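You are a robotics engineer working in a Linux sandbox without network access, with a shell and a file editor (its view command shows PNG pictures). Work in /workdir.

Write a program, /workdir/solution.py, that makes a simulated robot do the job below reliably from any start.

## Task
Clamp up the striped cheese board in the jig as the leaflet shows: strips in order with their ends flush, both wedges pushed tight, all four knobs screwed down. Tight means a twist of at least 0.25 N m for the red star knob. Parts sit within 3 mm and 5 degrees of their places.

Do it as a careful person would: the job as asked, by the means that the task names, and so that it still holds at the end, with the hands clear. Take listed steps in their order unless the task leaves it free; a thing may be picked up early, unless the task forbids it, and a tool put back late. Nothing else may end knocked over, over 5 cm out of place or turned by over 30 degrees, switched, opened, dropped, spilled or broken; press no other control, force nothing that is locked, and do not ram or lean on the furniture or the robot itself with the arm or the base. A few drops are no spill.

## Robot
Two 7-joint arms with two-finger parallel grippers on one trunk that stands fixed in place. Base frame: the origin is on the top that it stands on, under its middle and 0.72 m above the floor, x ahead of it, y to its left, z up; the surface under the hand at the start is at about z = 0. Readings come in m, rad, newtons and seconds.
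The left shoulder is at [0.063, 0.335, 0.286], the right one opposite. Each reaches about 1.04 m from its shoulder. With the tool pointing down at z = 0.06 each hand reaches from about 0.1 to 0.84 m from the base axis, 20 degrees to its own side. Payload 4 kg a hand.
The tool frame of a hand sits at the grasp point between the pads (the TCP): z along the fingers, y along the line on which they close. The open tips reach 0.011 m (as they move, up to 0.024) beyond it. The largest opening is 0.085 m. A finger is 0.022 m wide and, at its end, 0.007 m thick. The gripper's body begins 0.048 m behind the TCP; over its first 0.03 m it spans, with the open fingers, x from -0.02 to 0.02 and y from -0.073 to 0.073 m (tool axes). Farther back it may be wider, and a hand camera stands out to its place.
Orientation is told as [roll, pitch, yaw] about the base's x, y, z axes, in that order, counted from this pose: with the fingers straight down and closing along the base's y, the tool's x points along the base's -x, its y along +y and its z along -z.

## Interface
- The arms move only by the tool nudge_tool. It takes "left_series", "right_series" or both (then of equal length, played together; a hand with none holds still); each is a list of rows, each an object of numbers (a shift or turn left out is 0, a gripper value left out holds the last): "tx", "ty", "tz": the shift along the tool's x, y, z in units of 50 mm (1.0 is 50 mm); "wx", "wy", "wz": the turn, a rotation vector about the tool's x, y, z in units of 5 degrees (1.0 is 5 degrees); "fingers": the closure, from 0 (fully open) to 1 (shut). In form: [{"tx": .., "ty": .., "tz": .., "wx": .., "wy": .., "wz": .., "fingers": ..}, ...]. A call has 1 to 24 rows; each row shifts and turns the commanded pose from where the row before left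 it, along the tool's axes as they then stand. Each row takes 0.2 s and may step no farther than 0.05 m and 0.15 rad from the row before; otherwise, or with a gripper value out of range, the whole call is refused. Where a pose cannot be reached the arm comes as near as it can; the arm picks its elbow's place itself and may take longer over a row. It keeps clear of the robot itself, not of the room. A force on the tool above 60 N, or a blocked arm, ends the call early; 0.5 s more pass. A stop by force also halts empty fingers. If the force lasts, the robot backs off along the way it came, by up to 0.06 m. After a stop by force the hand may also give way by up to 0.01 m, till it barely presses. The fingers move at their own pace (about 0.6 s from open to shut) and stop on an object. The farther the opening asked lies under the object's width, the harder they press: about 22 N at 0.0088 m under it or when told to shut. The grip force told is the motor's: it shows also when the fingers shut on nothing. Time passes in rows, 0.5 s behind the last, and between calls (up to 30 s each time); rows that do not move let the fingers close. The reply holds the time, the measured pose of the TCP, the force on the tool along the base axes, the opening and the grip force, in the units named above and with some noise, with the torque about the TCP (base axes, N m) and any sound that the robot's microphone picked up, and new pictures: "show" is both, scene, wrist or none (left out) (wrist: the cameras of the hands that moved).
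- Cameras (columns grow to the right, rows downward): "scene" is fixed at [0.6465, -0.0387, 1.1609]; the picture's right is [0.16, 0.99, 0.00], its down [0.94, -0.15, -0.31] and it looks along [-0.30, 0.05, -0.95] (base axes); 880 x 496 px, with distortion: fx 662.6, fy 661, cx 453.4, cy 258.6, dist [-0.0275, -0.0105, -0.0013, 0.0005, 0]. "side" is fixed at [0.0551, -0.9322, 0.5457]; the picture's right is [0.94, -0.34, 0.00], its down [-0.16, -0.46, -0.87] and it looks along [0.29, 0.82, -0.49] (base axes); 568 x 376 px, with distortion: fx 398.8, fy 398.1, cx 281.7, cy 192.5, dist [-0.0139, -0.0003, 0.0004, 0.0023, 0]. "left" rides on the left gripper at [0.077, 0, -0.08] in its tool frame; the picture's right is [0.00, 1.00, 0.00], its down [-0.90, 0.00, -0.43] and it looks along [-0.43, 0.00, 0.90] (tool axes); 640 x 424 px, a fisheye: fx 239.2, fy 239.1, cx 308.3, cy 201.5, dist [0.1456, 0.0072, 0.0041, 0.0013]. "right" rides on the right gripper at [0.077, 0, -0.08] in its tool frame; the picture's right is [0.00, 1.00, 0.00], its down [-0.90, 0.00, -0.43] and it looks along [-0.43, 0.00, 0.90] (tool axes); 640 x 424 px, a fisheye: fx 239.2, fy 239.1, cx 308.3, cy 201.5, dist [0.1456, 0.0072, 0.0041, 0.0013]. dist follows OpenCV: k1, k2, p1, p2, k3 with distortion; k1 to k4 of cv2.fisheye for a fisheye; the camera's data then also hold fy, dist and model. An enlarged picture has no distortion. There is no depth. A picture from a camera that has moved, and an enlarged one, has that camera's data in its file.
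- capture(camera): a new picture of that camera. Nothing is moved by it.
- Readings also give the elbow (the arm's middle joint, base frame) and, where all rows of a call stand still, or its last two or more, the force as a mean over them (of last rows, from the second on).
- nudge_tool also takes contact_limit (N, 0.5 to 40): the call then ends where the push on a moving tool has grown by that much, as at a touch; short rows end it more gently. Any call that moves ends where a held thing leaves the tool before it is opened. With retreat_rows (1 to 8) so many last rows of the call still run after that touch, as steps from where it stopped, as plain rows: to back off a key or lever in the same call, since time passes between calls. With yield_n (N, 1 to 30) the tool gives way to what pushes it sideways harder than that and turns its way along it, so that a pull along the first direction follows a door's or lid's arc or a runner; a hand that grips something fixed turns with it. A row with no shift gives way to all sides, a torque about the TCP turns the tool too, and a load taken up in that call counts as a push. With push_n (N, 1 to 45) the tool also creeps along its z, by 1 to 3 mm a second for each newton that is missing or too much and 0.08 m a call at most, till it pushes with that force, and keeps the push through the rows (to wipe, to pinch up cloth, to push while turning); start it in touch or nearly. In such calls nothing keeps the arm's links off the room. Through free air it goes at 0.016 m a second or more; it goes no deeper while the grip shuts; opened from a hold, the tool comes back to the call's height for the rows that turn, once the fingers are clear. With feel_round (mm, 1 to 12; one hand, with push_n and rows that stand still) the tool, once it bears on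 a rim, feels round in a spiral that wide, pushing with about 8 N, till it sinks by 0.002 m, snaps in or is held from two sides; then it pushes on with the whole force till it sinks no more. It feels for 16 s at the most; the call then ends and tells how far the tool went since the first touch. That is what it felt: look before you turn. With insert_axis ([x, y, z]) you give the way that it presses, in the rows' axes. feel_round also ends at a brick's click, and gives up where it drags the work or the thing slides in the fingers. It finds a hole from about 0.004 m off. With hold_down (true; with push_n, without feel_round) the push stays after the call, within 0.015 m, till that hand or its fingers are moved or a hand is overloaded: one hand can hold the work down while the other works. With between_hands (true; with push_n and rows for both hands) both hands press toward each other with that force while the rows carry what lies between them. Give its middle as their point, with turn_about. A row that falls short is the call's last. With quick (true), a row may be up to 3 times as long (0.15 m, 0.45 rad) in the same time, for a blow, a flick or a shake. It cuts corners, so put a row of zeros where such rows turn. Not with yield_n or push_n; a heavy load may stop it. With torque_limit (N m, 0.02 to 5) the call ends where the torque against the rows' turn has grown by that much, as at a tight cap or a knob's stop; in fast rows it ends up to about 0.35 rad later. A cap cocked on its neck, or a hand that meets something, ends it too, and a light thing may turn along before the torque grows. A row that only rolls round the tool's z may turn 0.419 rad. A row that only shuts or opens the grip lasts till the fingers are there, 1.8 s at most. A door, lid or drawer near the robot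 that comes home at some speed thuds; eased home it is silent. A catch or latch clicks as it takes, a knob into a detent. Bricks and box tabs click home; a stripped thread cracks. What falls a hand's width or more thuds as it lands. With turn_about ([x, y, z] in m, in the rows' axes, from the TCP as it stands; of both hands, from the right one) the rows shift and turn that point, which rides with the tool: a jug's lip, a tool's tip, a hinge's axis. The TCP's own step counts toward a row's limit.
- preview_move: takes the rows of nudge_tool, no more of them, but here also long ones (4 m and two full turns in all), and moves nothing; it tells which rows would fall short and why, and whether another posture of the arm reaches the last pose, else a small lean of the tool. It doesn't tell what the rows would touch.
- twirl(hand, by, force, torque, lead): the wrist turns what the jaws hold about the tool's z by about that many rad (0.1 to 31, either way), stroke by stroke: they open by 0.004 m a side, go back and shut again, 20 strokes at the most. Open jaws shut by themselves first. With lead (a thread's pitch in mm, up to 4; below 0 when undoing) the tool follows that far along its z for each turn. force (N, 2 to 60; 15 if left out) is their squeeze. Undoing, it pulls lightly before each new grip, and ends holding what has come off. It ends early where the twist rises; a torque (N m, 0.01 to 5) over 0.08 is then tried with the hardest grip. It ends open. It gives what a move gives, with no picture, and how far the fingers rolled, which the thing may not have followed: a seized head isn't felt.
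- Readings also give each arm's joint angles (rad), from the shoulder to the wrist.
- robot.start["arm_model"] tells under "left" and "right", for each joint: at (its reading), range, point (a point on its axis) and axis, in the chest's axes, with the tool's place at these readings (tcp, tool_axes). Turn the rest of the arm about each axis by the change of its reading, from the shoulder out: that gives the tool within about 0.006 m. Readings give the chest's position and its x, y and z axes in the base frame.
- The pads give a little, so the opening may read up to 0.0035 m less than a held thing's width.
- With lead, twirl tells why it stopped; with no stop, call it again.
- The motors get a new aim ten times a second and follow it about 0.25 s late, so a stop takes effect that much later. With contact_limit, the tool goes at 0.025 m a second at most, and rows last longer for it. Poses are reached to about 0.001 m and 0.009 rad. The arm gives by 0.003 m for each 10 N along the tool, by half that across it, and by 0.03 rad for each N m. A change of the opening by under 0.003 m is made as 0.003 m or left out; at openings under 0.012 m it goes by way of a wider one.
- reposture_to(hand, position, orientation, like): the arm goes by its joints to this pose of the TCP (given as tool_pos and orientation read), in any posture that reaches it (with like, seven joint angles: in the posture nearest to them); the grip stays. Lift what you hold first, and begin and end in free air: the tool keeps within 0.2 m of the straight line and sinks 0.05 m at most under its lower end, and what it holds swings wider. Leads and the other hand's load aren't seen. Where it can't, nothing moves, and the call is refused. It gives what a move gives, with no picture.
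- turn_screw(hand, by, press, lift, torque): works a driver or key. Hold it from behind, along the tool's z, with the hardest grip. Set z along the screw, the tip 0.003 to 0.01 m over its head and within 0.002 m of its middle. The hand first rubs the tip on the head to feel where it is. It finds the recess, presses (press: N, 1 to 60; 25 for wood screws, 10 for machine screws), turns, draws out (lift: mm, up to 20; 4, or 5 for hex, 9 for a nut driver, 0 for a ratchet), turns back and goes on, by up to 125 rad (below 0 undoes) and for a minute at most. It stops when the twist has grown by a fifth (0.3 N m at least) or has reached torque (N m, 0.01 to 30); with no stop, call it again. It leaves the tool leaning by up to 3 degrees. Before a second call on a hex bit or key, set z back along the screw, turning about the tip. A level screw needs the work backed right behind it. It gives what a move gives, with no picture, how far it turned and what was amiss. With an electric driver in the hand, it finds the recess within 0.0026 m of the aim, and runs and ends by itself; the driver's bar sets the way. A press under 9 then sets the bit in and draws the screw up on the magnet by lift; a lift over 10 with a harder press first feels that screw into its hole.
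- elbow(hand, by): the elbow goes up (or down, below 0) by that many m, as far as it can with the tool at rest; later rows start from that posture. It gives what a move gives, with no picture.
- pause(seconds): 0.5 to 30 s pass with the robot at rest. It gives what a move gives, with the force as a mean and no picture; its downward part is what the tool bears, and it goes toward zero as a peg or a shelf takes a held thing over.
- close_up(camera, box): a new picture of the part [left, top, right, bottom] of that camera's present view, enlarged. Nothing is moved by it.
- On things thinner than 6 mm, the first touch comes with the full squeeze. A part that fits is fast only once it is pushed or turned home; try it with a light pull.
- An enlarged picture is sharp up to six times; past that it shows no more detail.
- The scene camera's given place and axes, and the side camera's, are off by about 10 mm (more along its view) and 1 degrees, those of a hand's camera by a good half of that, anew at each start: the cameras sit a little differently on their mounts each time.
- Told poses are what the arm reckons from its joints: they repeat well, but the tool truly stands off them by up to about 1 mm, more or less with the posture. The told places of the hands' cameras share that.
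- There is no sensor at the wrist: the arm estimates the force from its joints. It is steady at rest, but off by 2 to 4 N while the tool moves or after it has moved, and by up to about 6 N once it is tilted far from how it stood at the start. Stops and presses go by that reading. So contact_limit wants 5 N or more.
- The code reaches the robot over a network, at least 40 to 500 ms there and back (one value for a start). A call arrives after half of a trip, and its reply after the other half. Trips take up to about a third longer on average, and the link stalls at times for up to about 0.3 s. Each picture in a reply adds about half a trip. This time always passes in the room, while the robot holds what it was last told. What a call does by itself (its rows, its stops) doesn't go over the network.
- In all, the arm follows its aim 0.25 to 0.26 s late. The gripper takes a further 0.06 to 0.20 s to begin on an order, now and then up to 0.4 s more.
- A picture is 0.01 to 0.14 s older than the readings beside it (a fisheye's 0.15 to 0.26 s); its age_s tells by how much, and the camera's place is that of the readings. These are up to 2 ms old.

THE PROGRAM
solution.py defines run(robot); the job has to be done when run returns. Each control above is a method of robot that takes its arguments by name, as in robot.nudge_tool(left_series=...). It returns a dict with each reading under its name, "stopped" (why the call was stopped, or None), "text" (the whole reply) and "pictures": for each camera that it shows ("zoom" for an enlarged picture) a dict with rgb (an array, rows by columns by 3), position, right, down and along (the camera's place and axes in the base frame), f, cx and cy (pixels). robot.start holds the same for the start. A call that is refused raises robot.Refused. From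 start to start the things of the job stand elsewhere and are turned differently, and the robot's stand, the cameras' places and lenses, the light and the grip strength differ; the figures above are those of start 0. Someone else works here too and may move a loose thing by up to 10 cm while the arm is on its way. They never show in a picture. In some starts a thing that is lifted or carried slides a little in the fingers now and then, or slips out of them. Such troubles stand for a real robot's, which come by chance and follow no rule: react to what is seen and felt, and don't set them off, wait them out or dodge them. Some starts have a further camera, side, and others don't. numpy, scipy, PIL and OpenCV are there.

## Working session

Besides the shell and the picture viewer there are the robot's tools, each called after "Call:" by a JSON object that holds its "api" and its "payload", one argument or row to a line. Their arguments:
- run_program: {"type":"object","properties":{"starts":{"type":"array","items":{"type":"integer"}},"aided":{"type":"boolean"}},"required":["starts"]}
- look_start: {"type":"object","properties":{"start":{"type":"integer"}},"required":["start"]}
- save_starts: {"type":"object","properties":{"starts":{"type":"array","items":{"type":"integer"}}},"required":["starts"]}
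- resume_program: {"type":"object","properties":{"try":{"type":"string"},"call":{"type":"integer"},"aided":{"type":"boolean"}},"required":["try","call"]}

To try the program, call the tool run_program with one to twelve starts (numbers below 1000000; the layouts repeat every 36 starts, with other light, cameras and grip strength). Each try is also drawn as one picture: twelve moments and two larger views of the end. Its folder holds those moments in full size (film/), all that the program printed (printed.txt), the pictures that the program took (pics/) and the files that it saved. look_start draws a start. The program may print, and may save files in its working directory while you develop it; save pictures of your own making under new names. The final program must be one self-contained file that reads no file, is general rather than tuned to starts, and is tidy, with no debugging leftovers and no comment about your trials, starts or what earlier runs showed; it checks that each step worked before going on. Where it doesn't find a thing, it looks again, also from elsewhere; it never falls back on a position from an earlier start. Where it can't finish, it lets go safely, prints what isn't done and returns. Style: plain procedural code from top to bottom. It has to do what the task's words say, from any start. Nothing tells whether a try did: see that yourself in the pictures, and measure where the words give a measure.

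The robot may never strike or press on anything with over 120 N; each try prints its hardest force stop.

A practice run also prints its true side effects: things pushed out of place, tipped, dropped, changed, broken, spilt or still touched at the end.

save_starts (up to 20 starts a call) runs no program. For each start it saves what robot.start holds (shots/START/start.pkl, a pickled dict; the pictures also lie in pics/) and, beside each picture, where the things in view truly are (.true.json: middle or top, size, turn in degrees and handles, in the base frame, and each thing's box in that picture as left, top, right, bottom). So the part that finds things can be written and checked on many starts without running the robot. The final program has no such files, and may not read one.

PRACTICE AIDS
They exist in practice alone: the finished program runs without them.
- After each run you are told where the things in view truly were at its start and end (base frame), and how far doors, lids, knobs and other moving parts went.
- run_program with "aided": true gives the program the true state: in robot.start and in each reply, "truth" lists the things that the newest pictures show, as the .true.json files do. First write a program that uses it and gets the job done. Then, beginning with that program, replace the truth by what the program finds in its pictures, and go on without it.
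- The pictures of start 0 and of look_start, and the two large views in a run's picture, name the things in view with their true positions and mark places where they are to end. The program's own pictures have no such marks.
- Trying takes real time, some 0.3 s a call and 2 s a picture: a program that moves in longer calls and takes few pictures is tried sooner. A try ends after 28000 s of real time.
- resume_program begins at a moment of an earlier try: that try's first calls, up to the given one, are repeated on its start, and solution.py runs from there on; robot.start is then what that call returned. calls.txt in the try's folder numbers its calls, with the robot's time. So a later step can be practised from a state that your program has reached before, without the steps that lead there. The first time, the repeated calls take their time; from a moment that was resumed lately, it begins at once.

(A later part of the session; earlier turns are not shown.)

```bash
cd /workdir; cat src/i_grasp.py
```

```text
# ---------------------------------------------------------------- choosing a hold


def level(part):
    """A part's pose as the closing jaws will set it."""
    return np.r_[part.pose[:5], 0]


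def turns(part):
    """The turns about the upright that leave a part the same."""
    count = {"wedge": 1, "knob": 5}.get(part.kind, 2)
    return [np.r_[0, 0, 0, 2 * PI * k / count, 0, 0] for k in range(count)]


def grip_width(part, hold):
    """What the jaws span with this hold."""
    if part.kind == "wedge" and abs(np.sin(hold[3])) > 0.7:
        return part.size[0]
    if part.kind == "knob" and 0 < part.tilt < PI and abs(np.sin(hold[3])) < 0.7:
        return 0.022 if part.tilt == PI / 2 else 0.031
    return 0.0185 if part.kind == "wedge" and not part.tilt else part.size[1]


def lies_over(part):
    return bool(part.tilt) and part.size[0] < 0.1


def righted(part, hold):
    """How one hand can tip up a short part that lies over: by how much it falls short, how the part then lies, and the hold there."""
    after = new_part(part.kind, part.pose, PI / 2 if part.tilt == PI else 0.0)
    yaws = (PI / 2, -PI / 2) if part.tilt == PI else (hold[3], hold[3] + PI) if part.kind == "wedge" else (hold[3],)
    for short, yaw in product((0.0, 0.1, 0.2), yaws):
        tipped = chain(np.r_[0, 0, 0, 0, 0, after.tilt + short - abs(part.tilt)], chain(np.r_[0, 0, 0, yaw - hold[3], 0, 0], hold))
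        if (abs(np.sin(yaw)) > 0.9 and -0.55 < tipped[4] < 1.05 and abs(tipped[5]) < 0.1
                and clearance(raised(tipped, after.size[2] / 2), hand_boxes(grip_width(part, hold)), np.zeros((0, 3))) > 0.002):
            return short, after.tilt, chain(np.r_[0, 0, 0, PI / 2 * (part.tilt == ON_END), 0, 0], tipped)
    return None


def tipping_holds(part):
    """Holds on a short part that lies over, with their costs; the cheap ones allow the hand to tip it up."""
    middle = turn([part.tilt, 0, 0]) @ [0, 0, 0.005] if part.kind == "knob" else np.array([0, 0, -0.001])
    yaws = np.arange(0, 2 * PI - 0.1, PI / 4 if part.tilt == PI else PI / 2)
    ways = []
    for yaw, pitch, aside in product(yaws, (0, 0.15, -0.15, 0.3, -0.3, 0.45, -0.45, 0.6, 0.75, 0.9), (0, -0.003, 0.003)):
        width = grip_width(part, np.r_[0, 0, 0, yaw])
        room = middle[2] + part.size[2] / 2 - 0.003 - 0.011 * abs(np.sin(pitch)) - aside * np.sin(pitch)
        beyond = min(0.009, room / np.cos(pitch))
        hold = chain(np.r_[middle * [1, abs(np.sin(yaw)), 1], yaw, pitch, 0], np.r_[aside, 0, tip_length(width) - beyond, 0, 0, 0])
        way = righted(part, hold)
        if beyond > -0.003 and (way or not aside):
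            ways.append((200 * (0.009 - beyond) + (abs(pitch) + 2 * way[0] if way else 3 + 6 * abs(pitch)), hold))
    return ways


def rolled(hold, angle):
    """The hold with the hand tipped sideways about the middle of its pads."""
    return chain(hold, np.r_[0, -0.02 * np.sin(angle), 0.02 * (np.cos(angle) - 1), 0, 0, angle])


def plain_holds(part):
    """Holds from above, with their costs."""
    offsets = {"knob": [0], "wedge": [0], "caul": [-0.04, -0.055, -0.07, -0.09]}.get(
        part.kind, [0, -0.015, 0.015, -0.03, 0.03, -0.045, 0.045, -0.058, 0.058, -0.07, 0.07])
    yaws = np.arange(0, 2 * PI - 0.1, {"knob": PI / 5, "wedge": PI / 2}.get(part.kind, PI))
    deepest = min({"knob": 0.0145, "caul": 0.014, "bar": 0.009, "wedge": 0.009}.get(part.kind, 0.0112), part.size[2] - 0.005)
    ways = []
    for offset, yaw, pitch, depth in product(offsets, yaws, (0, 0.15, -0.15, 0.3, -0.3, 0.45, -0.45, 0.6), (deepest, 0.006)):
        spin = np.r_[0, 0, 0, yaw, 0, 0]
        length = tip_length(grip_width(part, spin))
        above = part.size[2] / 2 - depth + length * np.cos(pitch) + 0.011 * abs(np.sin(pitch))
        cost = 25 * abs(offset - offsets[0]) + 0.5 * (offset < -0.02) + 6 * abs(pitch) + 500 * (deepest - depth)
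        hold = chain(spin, np.r_[offset + length * np.sin(pitch), 0, above, 0, pitch, 0])
        rolls = (0, 0.1, -0.1, 0.2, -0.2) if depth == deepest and abs(pitch) < 0.2 else (0,)
        ways += [(cost + 25 * abs(angle), rolled(hold, angle)) for angle in rolls]
    return ways


def holds(part):
    """Ways to take a part, the best first: a cost, the hand's pose in the part's frame, and the opening."""
    ways = [(cost + 50 * (0.016 - spare), hold, grip_width(part, hold) + spare)
            for cost, hold in (tipping_holds if lies_over(part) else plain_holds)(part) for spare in (0.016, 0.011, 0.007, 0.004)]
    return sorted(ways, key=lambda way: way[0])


def room_for(hand, pose, opening, points, margin=0.008):
    """What it costs the hand to come down to a pose and go up again: endless where it cannot."""
    cost = max(strain(hand, pose), strain(hand, raised(pose, HOVER)))
    if cost == np.inf:
        return cost
    tipped = np.abs(pose[4:]).max()
    boxes, points = hand_boxes(opening), near(points, pose, 0.14 + 0.3 * tipped)
    gap = 0.006
    for by in (0, 0.02, 0.045) if tipped > 0.1 else (0,):
        gap = min(gap, clearance(raised(pose, by), boxes, points))
        if gap < 0.0007:
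            return np.inf
    if clearance(raised(pose, HOVER), boxes, points) < margin:
        return np.inf
    failures = sum(arm in (hand, None) and np.all(np.abs(wrap(pose - other)) < [0.012, 0.012, 0.02, 0.2, 0.1, 0.1]) for arm, other in W.failed)
    return cost + 1.5e5 * (0.006 - gap) ** 2 + 3 * failures


def landing(hand, part, hold, goal, points):
    """The cost of setting a part down at a goal in the jig with this hold, and the part's best pose there."""
    if (part.kind == "knob" and abs(hold[4]) > 0.08) or grip_width(part, hold) > 0.04:
        return np.inf, None
    ways = []
    for place in (chain(goal, spin) for spin in turns(part)):
        pose = for_arm(hand, chain(chain(W.jig["left"], place), hold))
        twist = abs(pose[3] + PI - bearing(hand, pose))
        ways.append((room_for(hand, pose, grip_width(part, hold) + 0.004, points) + 0.15 * twist, place))
    return min(ways, key=lambda way: way[0])


def choose(parts, goal, best=np.inf, across=True):
    """The easiest way under a cost, or None, to take one of the parts so that it can go to the goal, if one is given."""
    points, plan, landings = obstacles(), None, {hand: {} for hand in OTHER}
    at_jig = near(points, W.jig["left"], 0.42)
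    for part in parts:
        around = near(points, part.pose, 0.42)
        for (cost, hold, opening), hand in product(holds(part), OTHER):
            total = cost + np.linalg.norm(part.pose[:2] - SHOULDER[hand][:2]) + 3 * bool(part.tilt)
            key, known = tuple(hold.round(3)), landings[hand]
            if (not across and abs(np.sin(hold[3])) > 0.7) or total + known.get(key, min([1.5, *known.values()]) if known else 0) >= best - 0.3:
                continue
            total += room_for(hand, for_arm(hand, chain(level(part), hold)), opening, around)
            if total < best and goal is not None:
                if key not in known:
                    known[key] = landing(hand, part, rolled(hold, -hold[5]), goal, at_jig)[0]
                total += known[key]
            if total < best:
                best, plan = total, (hand, part, hold, opening)
    if plan: log('plan', plan[0], plan[1].kind, plan[1].pose, 'hold', plan[2], plan[3], 'cost %.2f' % best, goal is not None)  # DEV
    return plan


# ---------------------------------------------------------------- taking and letting go


def drop_from(things, part):
    things[:] = [other for other in things if other is not part]


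def look_at(part, views):
    """Renew a loose part's pose; False where it is not there."""
    if not views:
        return False
    seen = refine(part.kind, level(part), part.pose[2] - part.size[2] / 2, views, part.tilt)
    log('look', part.kind, (seen.pose - part.pose) * 1000, seen.tilt, '%.2f' % seen.score)  # DEV
    if seen.score < 0.33:
        return False
    if not part.felt:
        lay(part, seen.tilt)
    part.pose = seen.pose
    part.pose = settled(part)
    if not (part.kind == "knob" and part.tilt):
        part.pose = fit(views, part_edges(part), part.pose, [0.0015, 0.0015, 1e-5, 0.02, 1e-5, 1e-5])[0]
    log('settled', (part.pose - seen.pose) * 1000, part.pose * 1000)  # DEV
    return True


def as_felt(part, width):
    """What a part is and how it lies, going by its width between the jaws; None where no such part is that wide."""
    ways = [(part.kind, 0.0), (part.kind, PI / 2)] + [(kind, 0.0) for kind in ORDER[:-1] if part.kind in ORDER[:-1]]
    errors = [abs(new_part(kind, part.pose, tilt).size[1] - width - 0.0001) for kind, tilt in ways]
    return ways[np.argmin(errors)] if min(errors) < 0.0016 else None


def holding(hand):
    """Whether the hand still has its part; forgets the part where it has not."""
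    part = W.held[hand]
    if part and opening_of(hand) < min(part.size[1], 0.012) - 0.004:
        log('LOST', part.kind, measured(hand))  # DEV
        W.held[hand], W.stale = None, True
    return W.held[hand] is not None


def release(hand, spare=0.005):
    part = W.held[hand]
    part.pose = chain(measured(hand), part.grip)
    move(hand, opening=opening_of(hand) + spare)
    W.held[hand] = None
    return part


def touch_down(hand, pose, limit=6):
    """Lower the hand to a pose, slowly for the last part; False where it met something on the way."""
    return move(hand, pose, step=0.004, contact_limit=limit)


def pick(hand, part, hold, opening):
    """Look at a part from above, take it and lift it."""
    pose = for_arm(hand, chain(level(part), hold))
    if not travel(hand, raised(pose, HOVER), opening=opening):
        W.failed.append((hand, pose))
        rest(hand)
        return False
    tilt = part.tilt
    if not look_at(part, [snap(hand)]):
        W.failed.append((None, pose))
        W.stale = True
        return False
    planned, pose = pose, wound(chain(level(part), hold), pose[3])
    if part.tilt != tilt or np.abs(pose - planned)[:3].max() > 0.012 or abs(pose[3] - planned[3]) > 0.3:
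        return False
    if room_for(hand, pose, opening, obstacles(), 0.003) == np.inf:
        W.failed.append((hand, planned))
        return False
    if not (move(hand, raised(pose, 0.034 if lies_over(part) else 0.022)) and touch_down(hand, pose)):
        log('BLOCKED', measured(hand) - pose)  # DEV
        move(hand, raised(W.aim[hand], HOVER))
        W.failed.append((None, pose))
        return False
    move(hand, opening=0.0)
    width = opening_of(hand)
    log('grip', part.kind, '%.1f' % (width * 1000), 'for %.1f' % (grip_width(part, hold) * 1000), W.read[hand + '_gripper_force'], (measured(hand) - pose) * 1000)  # DEV
    felt = as_felt(part, width) if part.size[0] > 0.1 else None
    if felt != (part.kind, part.tilt) and (part.size[0] > 0.1 or abs(width - grip_width(part, hold)) > 0.004):
        move(hand, opening=max(opening, width + 0.004))
        move(hand, raised(pose, HOVER))
        if felt:
            part.kind, part.felt = felt[0], True
            lay(part, felt[1])
        else:
            W.stale = True
        return False
    drop_from(W.parts, part)
    W.held[hand], part.grip = part, undo(rolled(hold, -hold[5]))
    move(hand, raised(pose, HOVER), step=0.02)
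    return holding(hand)


def slid_along(part, view):
    """How far a long part has slid along its length: where its top face ends, or where a caul's hole does."""
    holed = part.kind == "caul" and not part.tilt
    mark = STUD_Y + 0.0048 if holed else part.size[0] / 2
    end = -np.sign(frame(part.grip)[0, 0])
    ahead = placed(part.grip, [end * mark, 0, 0])[0]
    if not holed and not -0.112 < ahead < -0.064:
        return 0.0
    steps = np.arange(-0.04 if holed else -0.024, 0.016, 0.0002)
    line = placed(part.grip, [[[end * (mark + step), aside, part.size[2] / 2] for step in steps] for aside in (-0.002, -0.001, 0, 0.001, 0.002)])
    tones = sample(view.tones, np.clip(project(view, line), 0, len(view.tones) - 1)).mean(0)
    contrast = np.linalg.norm(tones[6:] - tones[:-6], axis=1)
    if holed:
        odd = np.linalg.norm(tones - np.median(tones[:40], 0), axis=1)
        first = 66 + np.argmax([odd[i - 15:i].mean() - odd[i:i + 25].mean() - odd[i - 70:i - 55].mean() for i in range(70, len(odd) - 15)]) - 3
    else:
        first = np.argmax(contrast > 0.11)
    log('slid', (steps[3 + first + np.argmax(contrast[first:first + 8])] * 1000).round(1), contrast.max(), contrast[:max(first - 5, 1)].max())  # DEV
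    return end * steps[3 + first + np.argmax(contrast[first:first + 8])] if contrast.max() > 0.11 else 0.0


def look_in_hand(hand):
    """Measure how the part sits in the fingers; gives the view, or None where the part is not to be made out."""
    part, view, pose = W.held[hand], snap(hand, WIDE), measured(hand)
    own = SimpleNamespace(**vars(view))
    own.place, own.axes, own.known = (view.place - pose[:3]) @ frame(pose), frame(pose).T @ view.axes, (None, None)
    guess, spread = part.grip, [0.003, 0.0015, 0.0006, 0.07 if part.kind == "wedge" else 0.15, 0.01, 0.005]
    if part.size[0] > 0.1:
        guess, spread = chain(guess, np.r_[slid_along(part, own), 0, 0, 0, 0, 0]), [0.0003, 0.0015, 0.0006, 0.006, 0.008, 0.005]
    pieces = halved(part_edges(part))
    grip, quality, _ = fit([own], pieces, guess, spread)
    loose, better, _ = fit([own], pieces, guess, np.maximum(spread, [0, 0, 0.003, 0, 0.06, 0]))
    log('in hand', part.kind, (grip - part.grip) * 1000, '%.2f' % quality, (loose - part.grip) * 1000, '%.2f' % better)  # DEV
    if max(quality, better) < 0.33:
        return None
    part.grip = grip if quality > better - 0.15 else loose
    return view


def free_spot(hand):
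    """A hand pose that puts the held part on bare mat, where it can be taken with ease, and tipped up if it lies over."""
    part, points = W.held[hand], np.r_[obstacles(), W.clutter]
    jig, tall, ways = W.jig["left"], points[points[:, 2] > 0.09], []
    for x, y, yaw in product(np.arange(0.17, 0.58, 0.02), jig[1] + np.arange(-0.46, 0.42, 0.02), np.arange(0, 2 * PI, PI / 4)):
        spot = np.r_[x, y, part.size[2] / 2, yaw, 0, 0]
        pose = for_arm(hand, chain(spot, undo(part.grip)))
        ease = abs(np.linalg.norm(spot[:2] - SHOULDER["left"][:2]) - 0.42)
        ways.append((strain(hand, pose) + 10 * max(0, ease - 0.12) + np.linalg.norm(pose[:2] - W.aim[hand][:2]), spot, pose))
    for cost, spot, pose in sorted(ways, key=lambda way: way[0]):
        ends = placed(spot, np.array([[-0.5], [0.5]]) * [part.size[0], 0, 0])
        if (cost < np.inf and ends[:, 0].min() > 0.11 and not len(near(tall, spot, 0.09))
                and box_gap(spot, part.size + [0.016, 0.036, 0.2], near(points, spot, 0.2)).min(initial=1) > 0.04 * lies_over(part)
                and room_for(hand, pose, opening_of(hand) + 0.016, points) < 2
                and (not lies_over(part) or choose([new_part(part.kind, spot, part.tilt)], None, 5.8))):
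            return pose
    return None


def set_aside(hand):
    """Put down what the hand holds: on the mat where there is room, else on whatever lies under it."""
    for _ in range(4):
        pose = free_spot(hand) if holding(hand) else None
        if pose is None:
            break
        log('aside', hand, pose)  # DEV
        if travel(hand, raised(pose, HOVER)) and move(hand, raised(pose, 0.025)):
            touch_down(hand, raised(pose, -0.006))
            if holding(hand) and measured(hand)[2] < pose[2] + 0.008:
                W.parts.append(release(hand, 0.01))
                W.parts[-1].pose[4:] = 0
        if holding(hand):
            W.clutter = np.r_[W.clutter, pose[None, :3] * [1, 1, 0]]
        move(hand, np.r_[W.aim[hand][:2], max(W.aim[hand][2], pose[2] + HOVER), W.aim[hand][3:]])
    if holding(hand):
        touch_down(hand, W.aim[hand] * [1, 1, 0, 1, 1, 1])
        W.parts.append(release(hand, 0.01))
        move(hand, raised(W.aim[hand], HOVER))
        W.stale = True


def hand_over(giver):
    """Pass a part that was taken on its side to the other hand, which takes it upright."""
    taker, part = OTHER[giver], W.held[giver]
    meeting = np.r_[0.4, 0, 0.2, 0, 0, -SIDE[giver] * PI / 4]
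    give = min((for_arm(giver, chain(chain(meeting, spin), undo(part.grip))) for spin in turns(part)), key=lambda pose: strain(giver, pose))
    if not (travel(giver, raised(give * [1, 1, 1, 1, 0, 0], 0)) and move(giver, give, settle=1) and look_in_hand(giver)):
        return giver
    middle = chain(measured(giver), part.grip)[:3]
    upright, size = np.r_[middle, 0, 0, SIDE[giver] * PI / 4], part.size[[0, 2, 1]]
    along = give[0] - middle[0]
    offset = along - np.copysign(max(0.055, abs(along)), along)
    take = min((for_arm(taker, chain(upright, np.r_[offset, 0, size[2] / 2 - 0.011 + tip_length(size[1]), yaw, 0, 0])) for yaw in (0, PI)),
               key=lambda pose: strain(taker, pose))
    back = wound(chain(take, np.r_[0, 0, 0.07, 0, 0, 0]), take[3])
    if move(taker, back, opening=size[1] + 0.018) and touch_down(taker, take) and holding(giver):
        move(taker, opening=0.0)
        log('taken', opening_of(taker), W.read[taker + '_contact_force'])  # DEV
        felt = as_felt(part, opening_of(taker))
        if felt and not felt[1]:
            release(giver, 0.02)
            part.kind, part.felt = felt[0], True
            lay(part, 0.0)
            part.grip = within(upright, take)
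            W.held[taker], giver, taker = part, taker, giver
        else:
            move(taker, opening=size[1] + 0.018)
    move(taker, wound(chain(W.aim[taker], np.r_[0, 0, 0.08, 0, 0, 0]), W.aim[taker][3]))
    rest(taker)
    move(giver, W.aim[giver] * [1, 1, 1, 1, 0, 0])
    return giver


# ---------------------------------------------------------------- pushing with the fingertips


def plan_push(part, tip, way, opening, tilt=(0, 0)):
    """The cost, the hand and its first pose for a push along a way from a place of the tips, all in the jig's frame."""
    jig, best = W.jig["left"], (np.inf, None, None)
    everything, others = (near(points, chain(jig, tip), 0.4) for points in (obstacles(), obstacles(part)))
    leans = [(0, 0)] + [(a * np.cos(b), a * np.sin(b)) for a in (0.12, 0.24, 0.36) for b in np.arange(8) * PI / 4]
    for lean, hand, flip in product(leans, OTHER, (0, PI)):
        upright = tip + [0, 0, tip_length(opening) + (0.011 + opening / 2) * np.hypot(*lean), flip, 0, 0]
        start = leaned(upright, tip[:3], np.add(lean, tilt))
        first, last = (for_arm(hand, chain(jig, start + np.r_[share * way, 0, 0, 0])) for share in (0, 1))
        cost = 12 * np.hypot(*lean) + 0.3 * abs(first[3] - W.aim[hand][3]) + 2 * np.linalg.norm(first[:3] - W.aim[hand][:3])
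        if cost < best[0] - 0.5:
            cost += max(room_for(hand, first, opening, everything), room_for(hand, last, opening, others),
                        room_for(hand, (first + last) / 2, opening, others))
            best = min(best, (cost, hand, start), key=lambda plan: plan[0])
    return best


def push(part, tip, way, opening, limit, tilt=(0, 0), bears=True):
    """Push a part along a way, and on until it bears with the limit; gives the hand and how far the tips came."""
    cost, hand, start = plan_push(part, tip, way, opening, tilt)
    log('push', hand, start, 'cost %.2f' % cost)  # DEV
    if hand is None:
        return None, None
    first = for_arm(hand, chain(W.jig[hand], start))
    length = np.linalg.norm(way)
    heading = np.r_[frame(W.jig[hand]) @ way / length, 0, 0, 0]
    came = None
    if travel(hand, raised(first, HOVER), opening=opening) and move(hand, raised(first, 0.028)) and touch_down(hand, first):
        move(hand, first + (length + bears * (0.003 + GIVE * limit)) * heading, step=0.003, contact_limit=limit)
        came = (measured(hand) - first) @ heading
        log('pushed %.1f of %.1f' % (came * 1000, length * 1000), W.read[hand + '_contact_force'], bool(W.read['stopped']))  # DEV
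        move(hand, first + max(came - 0.006, 0) * heading, settle=1)
    else:
        W.failed.append((hand, first))
    move(hand, raised(W.aim[hand], HOVER + 0.02), settle=1)
    return hand, came


def slide_out(part):
    """Slide a part that the fingers cannot get at along its length, to where they can."""
    jig, home, others = W.jig["left"], part.pose, obstacles(part)
    others = others[others[:, 2] > home[2] - part.size[2] / 2 + 0.004]
    for distance, end in product((0.03, 0.05, 0.07, 0.09), (-1, 1)):
        swept = chain(home, np.r_[end * (distance / 2 + 0.005), 0, 0, 0, 0, 0])
        part.pose = chain(home, np.r_[end * distance, 0, 0, 0, 0, 0])
        good = box_gap(swept, part.size + [distance, -0.003, 0.1], others).min() > 0 and choose([part], None, 4 + 3 * bool(part.tilt))
        goal, part.pose = part.pose, home
        if not good:
            continue
        floor = max(0.008, home[2] - part.size[2] / 2 + 0.003)
        tips = [within(chain(home * [1, 1, 0, 1, 0, 0], np.r_[-end * (part.size[0] / 2 + 0.018), aside, floor, yaw, 0, 0]), jig)
                for aside in (0, -0.003, 0.003, -0.006, 0.006) for yaw in (0, PI / 2)]
        way = (goal[:3] - home[:3]) @ frame(jig) * [1, 1, 0] * (1 + 0.009 / distance)
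        cost, tip = min(((plan_push(part, tip, way, 0.0)[0], tip) for tip in tips), key=lambda item: item[0])
        if cost < np.inf:
            if push(part, tip, way, 0.0, 8, bears=False)[1] is None:
                return False
            part.pose = goal
            return True
    return False


def drag(part, way):
    """Draw a part along a way in the jig's frame, with the shut fingertips pressed on its top; False where no hand gets there."""
    top = within(raised(part.pose, part.size[2] / 2 + 0.007), W.jig["left"])[:3]
    cost, hand, start = min((plan_push(part, np.r_[top, yaw, 0, 0], way, 0.0) for yaw in (0, PI / 2)), key=lambda plan: plan[0])
    log('drag', hand, start, way, cost)  # DEV
    if hand is None:
        return False
    first = for_arm(hand, chain(W.jig[hand], start))
    if travel(hand, raised(first, HOVER), opening=0.0) and move(hand, raised(first, 0.01)) and not touch_down(hand, raised(first, -0.022)):
        log('on top', within(measured(hand), W.jig[hand]) * 1000, W.read[hand + '_contact_force'])  # DEV
        move(hand, W.aim[hand] + np.r_[frame(W.jig[hand]) @ way, 0, 0, 0], step=0.002, push_n=8)
        W.aim[hand] = measured(hand)
        log('dragged', within(measured(hand), W.jig[hand]) * 1000, W.read[hand + '_contact_force'])  # DEV
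    W.failed.append((hand, first))
    move(hand, raised(W.aim[hand], HOVER))
    return True


def drag_out(part):
    """Draw a part that the fingers cannot get round to where they can."""
    others = obstacles(part)
    others = near(others[others[:, 2] > part.pose[2] - part.size[2] / 2 + 0.004], part.pose, 0.25)
    for distance, angle in product((0.015, 0.025, 0.04, 0.06), np.arange(8) * PI / 4):
        way = distance * np.array([np.cos(angle), np.sin(angle), 0])
        poses = [part.pose + np.r_[share * frame(W.jig["left"]) @ way, 0, 0, 0] for share in np.linspace(0.2, 1.2, 6)]
        home, part.pose = part.pose, poses[4]
        good = all(box_gap(pose, part.size + [-0.008, -0.008, 0.1], others).min(initial=1) > 0 for pose in poses) and choose([part], None, 9)
        part.pose = home
        if good and drag(part, way * (1 + 0.004 / distance)):
            return True
    return False


def is_stray(part):
    """Whether a part lies in or on the jig."""
    return part.pose[2] > 0.017 and over_jig(part_points(part))


def strays():
    return [part for part in W.parts if is_stray(part)]


def fetch(kind, goal):
    """Try to get a part of this kind into a hand that can put it at the goal; what lies on the jig goes first."""
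    parts = strays() or [part for part in W.parts if part.kind == kind]
    upright = [part for part in parts if part.kind == kind and not part.tilt]
    plan = choose(upright, goal, 7) or choose(parts, None, 6)
    if plan is None and any(slide_out(part) for part in parts if not lies_over(part)):
        return None
    plan = plan or choose(upright, goal) or choose(parts, None)
    if plan is None:
        for part in parts:
            if drag_out(part):
                break
        W.stale = True
    if plan is None or not pick(*plan):
        return None
    hand, part, hold, _ = plan
    if lies_over(part):
        if way := righted(part, hold):
            lay(part, way[1])
            part.grip = undo(way[2])
        set_aside(hand)
        W.stale = True
        return None
    wanted = part.kind == kind and not (part.tilt and kind == "caul")
    if part.tilt:
        hand = hand_over(hand)
    if (holding(hand) and wanted and part.kind == kind and not part.tilt and not strays()
            and landing(hand, part, undo(part.grip), goal, obstacles())[0] < np.inf):
        return hand
    set_aside(hand)
    return None


def bring(kind, goal, height):
    """Try to fetch a part and hold it this high over its goal; gives the hand, its pose for the goal, and the jig as seen there."""
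    hand = fetch(kind, goal)
    if hand is None:
        return None, None, None
    part = W.held[hand]
    place = landing(hand, part, undo(part.grip), goal, obstacles())[1]
    pose = for_arm(hand, chain(chain(W.jig[hand], place), undo(part.grip)))
    arrived = travel(hand, raised(pose, height))
    view = look_in_hand(hand) if holding(hand) and arrived else None
    if view and landing(hand, part, undo(part.grip), goal, obstacles())[0] < np.inf:
        jig = jig_in(view)
        return hand, wound(chain(chain(jig, place), undo(part.grip)), pose[3]), jig
    if holding(hand):
        W.failed.append((hand, pose))
    set_aside(hand)
    return None, None, None


def set_down(hand, pose, beyond=0.006):
    """Lower the held part until it rests at its pose in the jig; False where it is lost or something is in its way."""
    move(hand, raised(pose, 0.02))
    for limit in (6, 12):
        if holding(hand) and measured(hand)[2] > pose[2] + 0.003:
            touch_down(hand, raised(pose, -beyond), limit)
            log('down', (measured(hand) - pose) * 1000, W.read[hand + '_contact_force'])  # DEV
    if holding(hand) and measured(hand)[2] < pose[2] + 0.0045:
        return True
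    move(hand, raised(pose, HOVER))
    set_aside(hand)
    W.stale = True
    return False


def slide_held(hand, way, limit):
    """Slide the held part, just off the floor, along a way until it bears, and let it rest there."""
    start = np.r_[W.aim[hand][:2], measured(hand)[2] + 0.002, W.aim[hand][3:]]
    heading = np.r_[way / np.linalg.norm(way), 0, 0, 0]
    move(hand, start)
    move(hand, start + np.r_[way, 0, 0, 0], step=0.002, contact_limit=limit)
    came = (measured(hand) - start) @ heading
    log('slid %.1f' % (came * 1000), W.read[hand + '_contact_force'], bool(W.read['stopped']))  # DEV
    move(hand, raised(start + came * heading, -0.0012))
    return holding(hand)


def jig_in(view):
    """The jig's pose as one close view shows it, which takes out what is left of the camera's error."""
    known = W.jig[view.hand]
    pose, quality, _ = fit([view], jig_edges(), known, [0.0012, 0.0012, 0.0004, 0.002, 0.0005, 0.0005])
    log('jig in view', (pose - known) * 1000, '%.2f' % quality)  # DEV
    return np.r_[pose[:2], 0, pose[3], 0, 0] if quality > 0.3 else known
```

```bash
cd /workdir; cat src/j_lay.py src/m_run.py
```

```text
# ---------------------------------------------------------------- the strips and the bar


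def strip_home(index):
    widths = [KINDS[kind][2] for kind in ORDER]
    return np.r_[0, FENCE - sum(widths[:index]) - widths[index] / 2, FLOOR + KINDS[ORDER[index]][3] / 2, 0, 0, 0]


def record(part, place):
    part.pose = chain(W.jig["left"], place)
    W.laid.append(part)


def seen_in_jig(part, view, spread, shifts=()):
    """Where a view shows a part that has been put in, in the jig's frame; None where it does not show it."""
    jig, seen, finds = jig_in(view), new_part(part.kind, np.zeros(6)), []
    for shift in (0, *shifts):
        guess = chain(jig, within(part.pose, W.jig["left"]) + [shift, 0, 0, 0, 0, 0])
        seen.pose, quality, _ = fit([view], halved(part_edges(seen)), guess, spread)
        colour = top_colour(seen, [view])
        finds.append((quality + 0.7 * colour - 0.04 * bool(shift), quality > 0.25 and colour > 0.3, within(seen.pose, jig)))
    merit, good, place = max(finds, key=lambda find: find[0])
    log('seen', part.kind, place * 1000, '%.2f' % merit, good)  # DEV
    return place if good else None


def view_over(x, y):
    """A picture from over a point of the jig, by the hand that gets there most easily."""
    poses = [(hand, for_arm(hand, chain(chain(W.jig[hand], np.r_[x, y, 0.135, yaw, 0, 0]), np.r_[0.055, 0, 0, 0, 0, 0])))
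             for hand in OTHER for yaw in (PI / 2, -PI / 2)]
    for hand, pose in sorted(poses, key=lambda way: strain(*way) + np.abs(way[1] - W.aim[way[0]]) @ [3, 3, 3, 0.1, 0, 0]):
        if travel(hand, pose, opening=0.085):
            return snap(hand)
    raise RuntimeError("the jig is out of reach")


def give_up_on(part):
    """Count a part as loose again."""
    log('GIVE UP ON', part.kind)  # DEV
    drop_from(W.laid, part)
    W.stale = True


def put_strip(kind, home):
    """Set a strip down beside the pack, with its end at the stop where that reaches so far; gives the strip."""
    if kind == "bar":
        goal = home + [0, -0.0105, 0.0045, 0, 0, 0]
    else:
        goal = home + [-0.005 if home[1] > -0.045 else -0.003, -0.018, 0, 0, 0, 0]
    hand, pose, jig = bring(kind, goal, 0.045)
    if hand is None or not set_down(hand, pose, 0.0 if kind == "bar" else 0.006):
        return None
    if home[1] > -0.045 and not slide_held(hand, 0.011 * frame(jig)[:, 0], 5):
        return None
    part = release(hand)
    part.pose = chain(W.jig["left"], np.r_[0, goal[1], home[2:]])
    W.parts.append(part)
    move(hand, raised(W.aim[hand], 0.05))
    return part


def lies_ready(part, kind, home):
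    """Whether a loose part is of this kind and stands on the jig's floor where a push brings it home."""
    off = within(part.pose, W.jig["left"]) - home
    return (part.kind == kind and not part.tilt and -0.02 < off[0] < 0.002 + 0.02 * (kind == "bar") and -0.05 < off[1] < 0.003
            and abs(off[2]) < 0.003 and abs(wrap(off[3], PI)) < 0.15)


def lay_strip(index):
    """Put the next strip into the jig and push it up against the pack."""
    kind, home = ORDER[index], strip_home(index)
    ready = [part for part in strays() if lies_ready(part, kind, home) and not part.pushed]
    part = ready[0] if ready and len(strays()) == 1 else put_strip(kind, home)
    if part is None:
        return
    for _ in range(3):
        now = within(part.pose, W.jig["left"])
        gap = home[1] - now[1] + 0.05 * abs(wrap(now[3], PI))
        tip = np.r_[now[0], home[1] - gap - part.size[1] / 2 - 0.015, FLOOR + 0.003, PI / 2, 0, 0]
        hand, came = push(part, tip, np.array([0, gap + 0.004, 0]), 0.085, 7)
        if came is None:
            part.pushed = True
            return
        part.pose = chain(W.jig["left"], home + [now[0], 0, 0, 0, 0, 0])
        seen = seen_in_jig(part, snap(hand), [0.003, 0.0025, 0.0004, 0.01, 0.002, 0.002], (-0.008, -0.016, -0.024, 0.008, 0.016))
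        if seen is None or came - gap < 0.0012:
            break
        part.pose = chain(W.jig["left"], seen)
        borne = came - gap < 0.0062 and abs(seen[1] - home[1]) < 0.002 and abs(wrap(seen[3], PI)) < 0.015
        if borne and make_flush(part, home, seen):
            drop_from(W.parts, part)
            record(part, home)
            return
    log('NOT HOME', kind)  # DEV
    W.stale = True


def make_flush(part, home, seen):
    """Push a strip along where its ends stand out; False where they still do."""
    for _ in range(3):
        if seen is None or abs(seen[0]) < 0.0015:
            break
        end = np.sign(seen[0])
        part.pose = chain(W.jig["left"], home + [seen[0], 0, 0, 0, 0, 0])
        tip = np.r_[seen[0] + end * 0.096, home[1] - 0.002, 0.031, 0, 0, 0]
        free = part.kind == "bar"
        hand, came = push(part, tip, np.array([-end * (0.005 + abs(seen[0])), 0, 0]), 0.0, 6, bears=not free)
        if came is None:
            break
        part.pose = chain(W.jig["left"], home)
        seen = seen_in_jig(part, snap(hand), [0.003, 0.001, 0.0004, 0.004, 0.002, 0.002])
    return seen is not None and abs(seen[0]) < 0.0025


# ---------------------------------------------------------------- the wedges


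def wedge_place(end, distance, gap=0.0):
    """A wedge that comes from one end of the jig, with its flank along the bar."""
    bar = strip_home(len(ORDER) - 1)
    return np.r_[end * distance, bar[1] - 0.009 - 0.0082 - gap, FLOOR + 0.016, TAPER if end < 0 else PI - TAPER, 0, 0]


def drive(hand, goal):
    """Push the held wedge along the bar until the hand has truly come to the goal, against the arm's give."""
    heading = np.r_[frame(W.jig[hand])[:, 0], 0, 0, 0]
    going = move(hand, goal, step=0.002, contact_limit=15, settle=1)
    for _ in range(4):
        short = (goal - measured(hand)) @ heading
        log('drive %.1f' % (short * 1000), W.read[hand + '_contact_force'])  # DEV
        if abs(short) < 0.0003 or not going:
            break
        going = move(hand, W.aim[hand] + 0.9 * short * heading, step=0.002, contact_limit=15, settle=1)
    move(hand, W.aim[hand] + 0.6 * ((measured(hand) - W.aim[hand]) @ heading) * heading)


def insert_wedge(end):
    """Set a wedge down behind the bar and push it in between the bar and its peg."""
    hand, pose, jig = bring("wedge", wedge_place(end, 0.055, 0.002), 0.045)
    if hand is None or not set_down(hand, pose):
        return
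    pose[2] = measured(hand)[2] + 0.0005
    move(hand, raised(pose, 0.001), pose + np.r_[frame(jig) @ [-end * 0.02, 0.0005, 0], 0, 0, 0], step=0.004)
    drive(hand, pose + np.r_[frame(jig) @ [-end * (0.055 - WEDGE_IN), 0.0008, 0], 0, 0, 0])
    if holding(hand):
        record(release(hand, 0.008), wedge_place(end, WEDGE_IN))
    move(hand, raised(W.aim[hand], HOVER))


def shift_wedge(part, by):
    """Take hold of a wedge that is in, and move it along the bar."""
    plan = choose([part], None, across=False)
    if plan is None:
        return
    hand, _, hold, opening = plan
    pose = for_arm(hand, chain(chain(W.jig[hand], within(part.pose, W.jig["left"])), hold))
    if travel(hand, raised(pose, HOVER), opening=opening) and move(hand, raised(pose, 0.02)) and touch_down(hand, pose):
        move(hand, opening=0.0)
        along = frame(W.jig[hand])[:, 0]
        drive(hand, W.aim[hand] + np.r_[along * (by + (measured(hand) - W.aim[hand])[:3] @ along), 0, 0, 0])
        move(hand, opening=opening)
    move(hand, raised(W.aim[hand], HOVER))


def pack_places(view, indices):
    """The places of these strips as a view shows them, by their numbers."""
    places = {i: seen_in_jig(W.laid[i], view, [0.003 + 0.002 * (ORDER[i] == "bar"), 0.001, 0.0004, 0.004, 0.002, 0.002]) for i in indices}
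    return {i: place for i, place in places.items() if place is not None}


def tighten_wedges():
    """Look at the wedges and the pack, and put right what is not in its place."""
    wedges = W.laid[12:14]
    for tries in range(12):
        view = view_over(0, -0.085)
        places = [seen_in_jig(part, view, [0.003, 0.001, 0.0005, 0.02, 0.005, 0.005]) for part in wedges]
        for part, place in zip(wedges, places):
            if place is None:
                give_up_on(part)
                return
            part.pose = chain(W.jig["left"], wedge_place(np.sign(place[0]), abs(place[0])))
        errors = [np.copysign(WEDGE_IN, place[0]) - place[0] for place in places]
        worst, slack = np.argmax(np.abs(errors)), 0.001 * (tries > 5)
        if abs(errors[worst]) > 0.0009 + slack:
            shift_wedge(wedges[worst], errors[worst])
            continue
        strips = pack_places(view, range(7, 12))
        if all(abs(place[0]) < 0.0016 + slack for place in strips.values()):
            strips = pack_places(view_over(0, 0.045), range(7))
        if all(abs(place[0]) < 0.0016 + slack for place in strips.values()):
            return
        index = max(strips, key=lambda i: abs(strips[i][0]))
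        make_flush(W.laid[index], strip_home(index), strips[index])
    raise RuntimeError("the pack does not come tight and flush")


# ---------------------------------------------------------------- the cauls and the knobs


def creep_to(hand, pose):
    """Come to a pose more exactly than one move does, each time from the same side; gives what had to be added to the order."""
    extra, error = np.zeros((2, 6))
    for _ in range(4):
        extra += error * [0.5, 0.5, 0, 0.5, 0.5, 0.5]
        detour = pose + extra + [0.003, 0.003, 0.005, 0.025, 0, 0]
        move(hand, detour, detour, pose + extra, settle=1)
        error = pose - measured(hand)
        log('creep', error * 1000)  # DEV
        if np.abs(error[:2]).max() < 0.0005 and abs(error[3]) < 0.0025:
            break
    return extra


def lower_onto(hand, pose, slack):
    """Lower the held part over its studs, and feel for them where it stays higher than the slack; gives how high it stays."""
    touch_down(hand, raised(pose, -0.004))
    log('onto', (measured(hand) - pose) * 1000, W.read[hand + '_contact_force'])  # DEV
    if holding(hand) and measured(hand)[2] > pose[2] + slack:
        move(hand, push_n=8, feel_round=5)
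        W.aim[hand] = measured(hand)
        log('felt', (measured(hand) - pose) * 1000, W.read[hand + '_contact_force'])  # DEV
    return measured(hand)[2] - pose[2]


def take_back(hand):
    """Lift a part that has not gone on, and put it down for a new hold."""
    move(hand, raised(W.aim[hand], 0.03), step=0.004)
    set_aside(hand)


def press_on(part, x, y, top, limit):
    """Come down on a part with the shut fingers; gives how far over the expected top they bear, and less than zero where it is not there."""
    came = push(part, np.r_[x, y, top + 0.044, 0, 0, 0], np.array([0, 0, -0.044]), 0.0, limit)[1]
    return np.inf if came is None else 0.044 - came


def press_caul(part, x):
    """Press on a caul at either end in turn; True once both ends lie on the strips."""
    down = []
    while down[-2:] != [True, True] and len(down) < 6:
        down.append(abs(press_on(part, x, 0.105 * (-1) ** len(down), PACK + 0.024, 18)) < 0.003)
    return down[-2:] == [True, True]


def fit_caul(end):
    """Lower a caul over a pair of studs."""
    home = np.r_[end * STUD_X, 0, PACK + 0.012, PI / 2, 0, 0]
    hand, pose, _ = bring("caul", home, 0.052)
    if hand is None:
        return
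    part = W.held[hand]
    height = lower_onto(hand, pose + creep_to(hand, raised(pose, 0.045)), 0.004)
    if holding(hand) and height > 0.015:
        take_back(hand)
        return
    if holding(hand):
        release(hand, 0.012)
    record(part, home)
    move(hand, raised(W.aim[hand], HOVER), settle=1)
    seen = seen_in_jig(part, snap(hand), [0.001, 0.001, 0.004, 0.004, 0.02, 0.002])
    if (seen is None or height > 0.003 or seen[2] + STUD_Y * abs(seen[4]) > home[2] + 0.0035) and not press_caul(part, home[0]):
        give_up_on(part)


def roll(hand, angle, step, opening, **options):
    """Set the fingers, then turn the hand about its own axis, clockwise seen from above; False where it was stopped."""
    count = int(abs(angle) / step) + 1
    rows = [{"fingers": 1 - opening / 0.085}] + [{"wz": float(np.degrees(angle) / 5 / count)} for _ in range(count)]
    stopped = call("nudge_tool", **{hand + "_series": rows}, **options)["stopped"]
    W.aim[hand] = measured(hand) if stopped else W.aim[hand] - [0, 0, 0, angle, 0, 0]
    if stopped or 0 < angle < 2: log('roll %.2f' % angle, stopped and stopped[:40], within(measured(hand), W.jig[hand]) * 1000, opening_of(hand), W.read[hand + '_contact_force'], W.read[hand + '_ft_torque'][2], W.read[hand + '_joint angles'][2::4])  # DEV
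    return not stopped


def stroke(hand, angle, step):
    """Grip a knob, turn it, let go and turn back; False where the torque ended the stroke."""
    start = W.aim[hand]
    free = roll(hand, angle, step, 0.0, torque_limit=TORQUE)
    roll(hand, W.aim[hand][3] - start[3], step, 0.055)
    if not free:
        move(hand, start)
    return free


def knob_turn(hand, part):
    """How a knob between the open fingers is turned; not a number where the camera does not make it out."""
    view = snap(hand)
    fits = [fit([view], part_edges(part), part.pose + [0, 0, 0, k * LOBE / 4, 0, 0], [0.002, 0.002, 0.002, 0.15, 0.005, 0.005]) for k in range(4)]
    pose, quality, _ = max(fits, key=lambda found: found[1])
    log('knob turn %.3f' % wrap(pose[3], LOBE), (pose - part.pose)[:3] * 1000, np.round([f[1] for f in fits], 2))  # DEV
    return pose[3] if quality > 0.25 else np.nan


def over_knob(hand, place, yaw):
    """The pose of a hand that has a knob between its fingers, at a place in the jig."""
    return np.r_[placed(W.jig[hand], place[:3] + [0, 0, 0.02]), yaw, 0, 0]


def run_down(hand, part):
    """Screw down a knob that lies between the open fingers until it is seen to follow them no more, and feel how high it stands."""
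    home = within(part.pose, W.jig["left"])
    touch_down(hand, over_knob(hand, home, W.aim[hand][3]), 15)
    for _ in range(int((part.height - 0.0005) / (0.4 * PITCH))):
        if not stroke(hand, 2 * LOBE, 0.419):
            break
    angles, still = [knob_turn(hand, part)], False
    while not still and len(angles) < 10:
        stroke(hand, 1.5 * LOBE, 0.12)
        angles.append(knob_turn(hand, part))
        still = len(angles) > 2 and np.all(np.abs(wrap(np.diff(angles[-3:]), LOBE)) < 0.2)
    move(hand, raised(W.aim[hand], HOVER))
    rest(hand)
    part.height = min(press_on(part, home[0], home[1], home[2] + 0.011, 6), THREAD)
    part.tight = still and abs(part.height) < 0.003
    if part.height < -0.004:
        give_up_on(part)


def fit_knob(home):
    """Put a knob on a stud and run it down to the caul."""
    hand, pose, jig = bring("knob", home, 0.03)
    if hand is None:
        return
    part = W.held[hand]
    pose = np.r_[placed(jig, home[:3]) - turn([0, 0, pose[3]]) @ part.grip[:3], pose[3], 0, 0]
    move(hand, raised(pose, 0.021), settle=1)
    if lower_onto(hand, pose, 0.01) > 0.0128:
        take_back(hand)
    if holding(hand):
        W.held[hand] = None
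        record(part, home)
        roll(hand, LOBE, 0.2, 0.0)
        roll(hand, -2 * LOBE, 0.2, 0.055)
        stroke(hand, 2 * LOBE, 0.419)
        part.height = THREAD - 0.6 * PITCH
        run_down(hand, part)


def tighten_knob(part):
    """Try a knob once more with the torque, as its neighbour may have eased it."""
    home = within(part.pose, W.jig["left"])
    poses = [(hand, over_knob(hand, home, bearing(hand, part.pose) - PI + LOBE)) for hand in OTHER]
    part.tight = False
    for hand, pose in sorted(poses, key=lambda way: strain(*way)):
        if travel(hand, raised(pose, HOVER), opening=0.055) and move(hand, raised(pose, 0.03)) and touch_down(hand, pose):
            run_down(hand, part)
            return
        move(hand, np.r_[W.aim[hand][:2], max(W.aim[hand][2], pose[2] + HOVER), W.aim[hand][3:]])


# ---------------------------------------------------------------- the job


def begin(robot):
    W.robot, W.read = robot, robot.start
    W.aim, W.mount = {hand: np.zeros(6) for hand in OTHER}, {hand: np.zeros(6) for hand in OTHER}
    W.white, W.held = {hand: np.ones(3) for hand in OTHER}, {hand: None for hand in OTHER}
    W.jig, W.parts, W.laid, W.failed = {}, [], [], []
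    W.surveys, W.misses, W.stale = 0, 0, False
    W.furniture, W.foreign = np.zeros((2, 0, 3))
    W.aim = {hand: measured(hand) for hand in OTHER}


def raise_arms():
    for hand in ("right", "left"):
        move(hand, np.r_[min(W.aim[hand][0], 0.42), W.aim[hand][1], max(W.aim[hand][2], 0.34), W.aim[hand][3:]], opening=0.085)
        straighten(hand)


def free_stud():
    """The place for the next knob, in crosswise order."""
    places = [np.r_[end * STUD_X, side * STUD_Y, PACK + 0.024 + 0.011, 0, 0, 0] for end, side in ((1, 1), (-1, -1), (1, -1), (-1, 1))]
    return next(place for place in places if all(np.linalg.norm(part.pose[:3] - placed(W.jig["left"], place[:3])) > 0.01 for part in W.laid))


def next_step():
    """Put in the next part that the leaflet shows."""
    while W.stale:
        survey()
    count = len(W.laid)
    if count < 12:
        lay_strip(count)
    elif count < 14:
        insert_wedge(1 if count == 13 and within(W.laid[12].pose, W.jig["left"])[0] < 0 else -1)
        if len(W.laid) == 14:
            tighten_wedges()
    elif count < 16:
        fit_caul(1 if count == 14 else -1)
    elif count < 20:
        fit_knob(free_stud())
        if len(W.laid) == 20:
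            for knob in W.laid[16:]:
                tighten_knob(knob)
    else:
        tighten_knob(next(knob for knob in W.laid[16:] if not knob.tight))


def not_done():
    """The steps of the leaflet that are still open."""
    steps = [f"{kind} strip {i + 1}" for i, kind in enumerate(ORDER[:-1])] + ["pressure bar"]
    steps += [f"{kind} {i + 1}" for kind in ("wedge", "caul", "knob") for i in range(KINDS[kind][4])]
    return steps[len(W.laid):] + [f"tightening knob {i + 1}" for i, knob in enumerate(W.laid[16:]) if not knob.tight]


def run(robot):
    begin(robot)
    try:
        if not resumed(robot):  # DEV
            raise_arms()
            first_survey()
        fewest, tries = len(not_done()), 0
        while not_done():
            checkpoint()  # DEV
            if len(W.laid) >= LAST < 20: break  # DEV
            next_step()
            fewest, tries = min(fewest, len(not_done())), 0 if len(not_done()) < fewest else tries + 1
            if tries > 15:
                raise RuntimeError("the next step does not succeed")
        checkpoint()  # DEV
    except (RuntimeError, robot.Refused) as reason:
        print("Stopped:", reason)
    for hand in OTHER:
        set_aside(hand)
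        rest(hand)
    print("Not done: " + ", ".join(not_done()) if not_done() else "The board is clamped up.")
```

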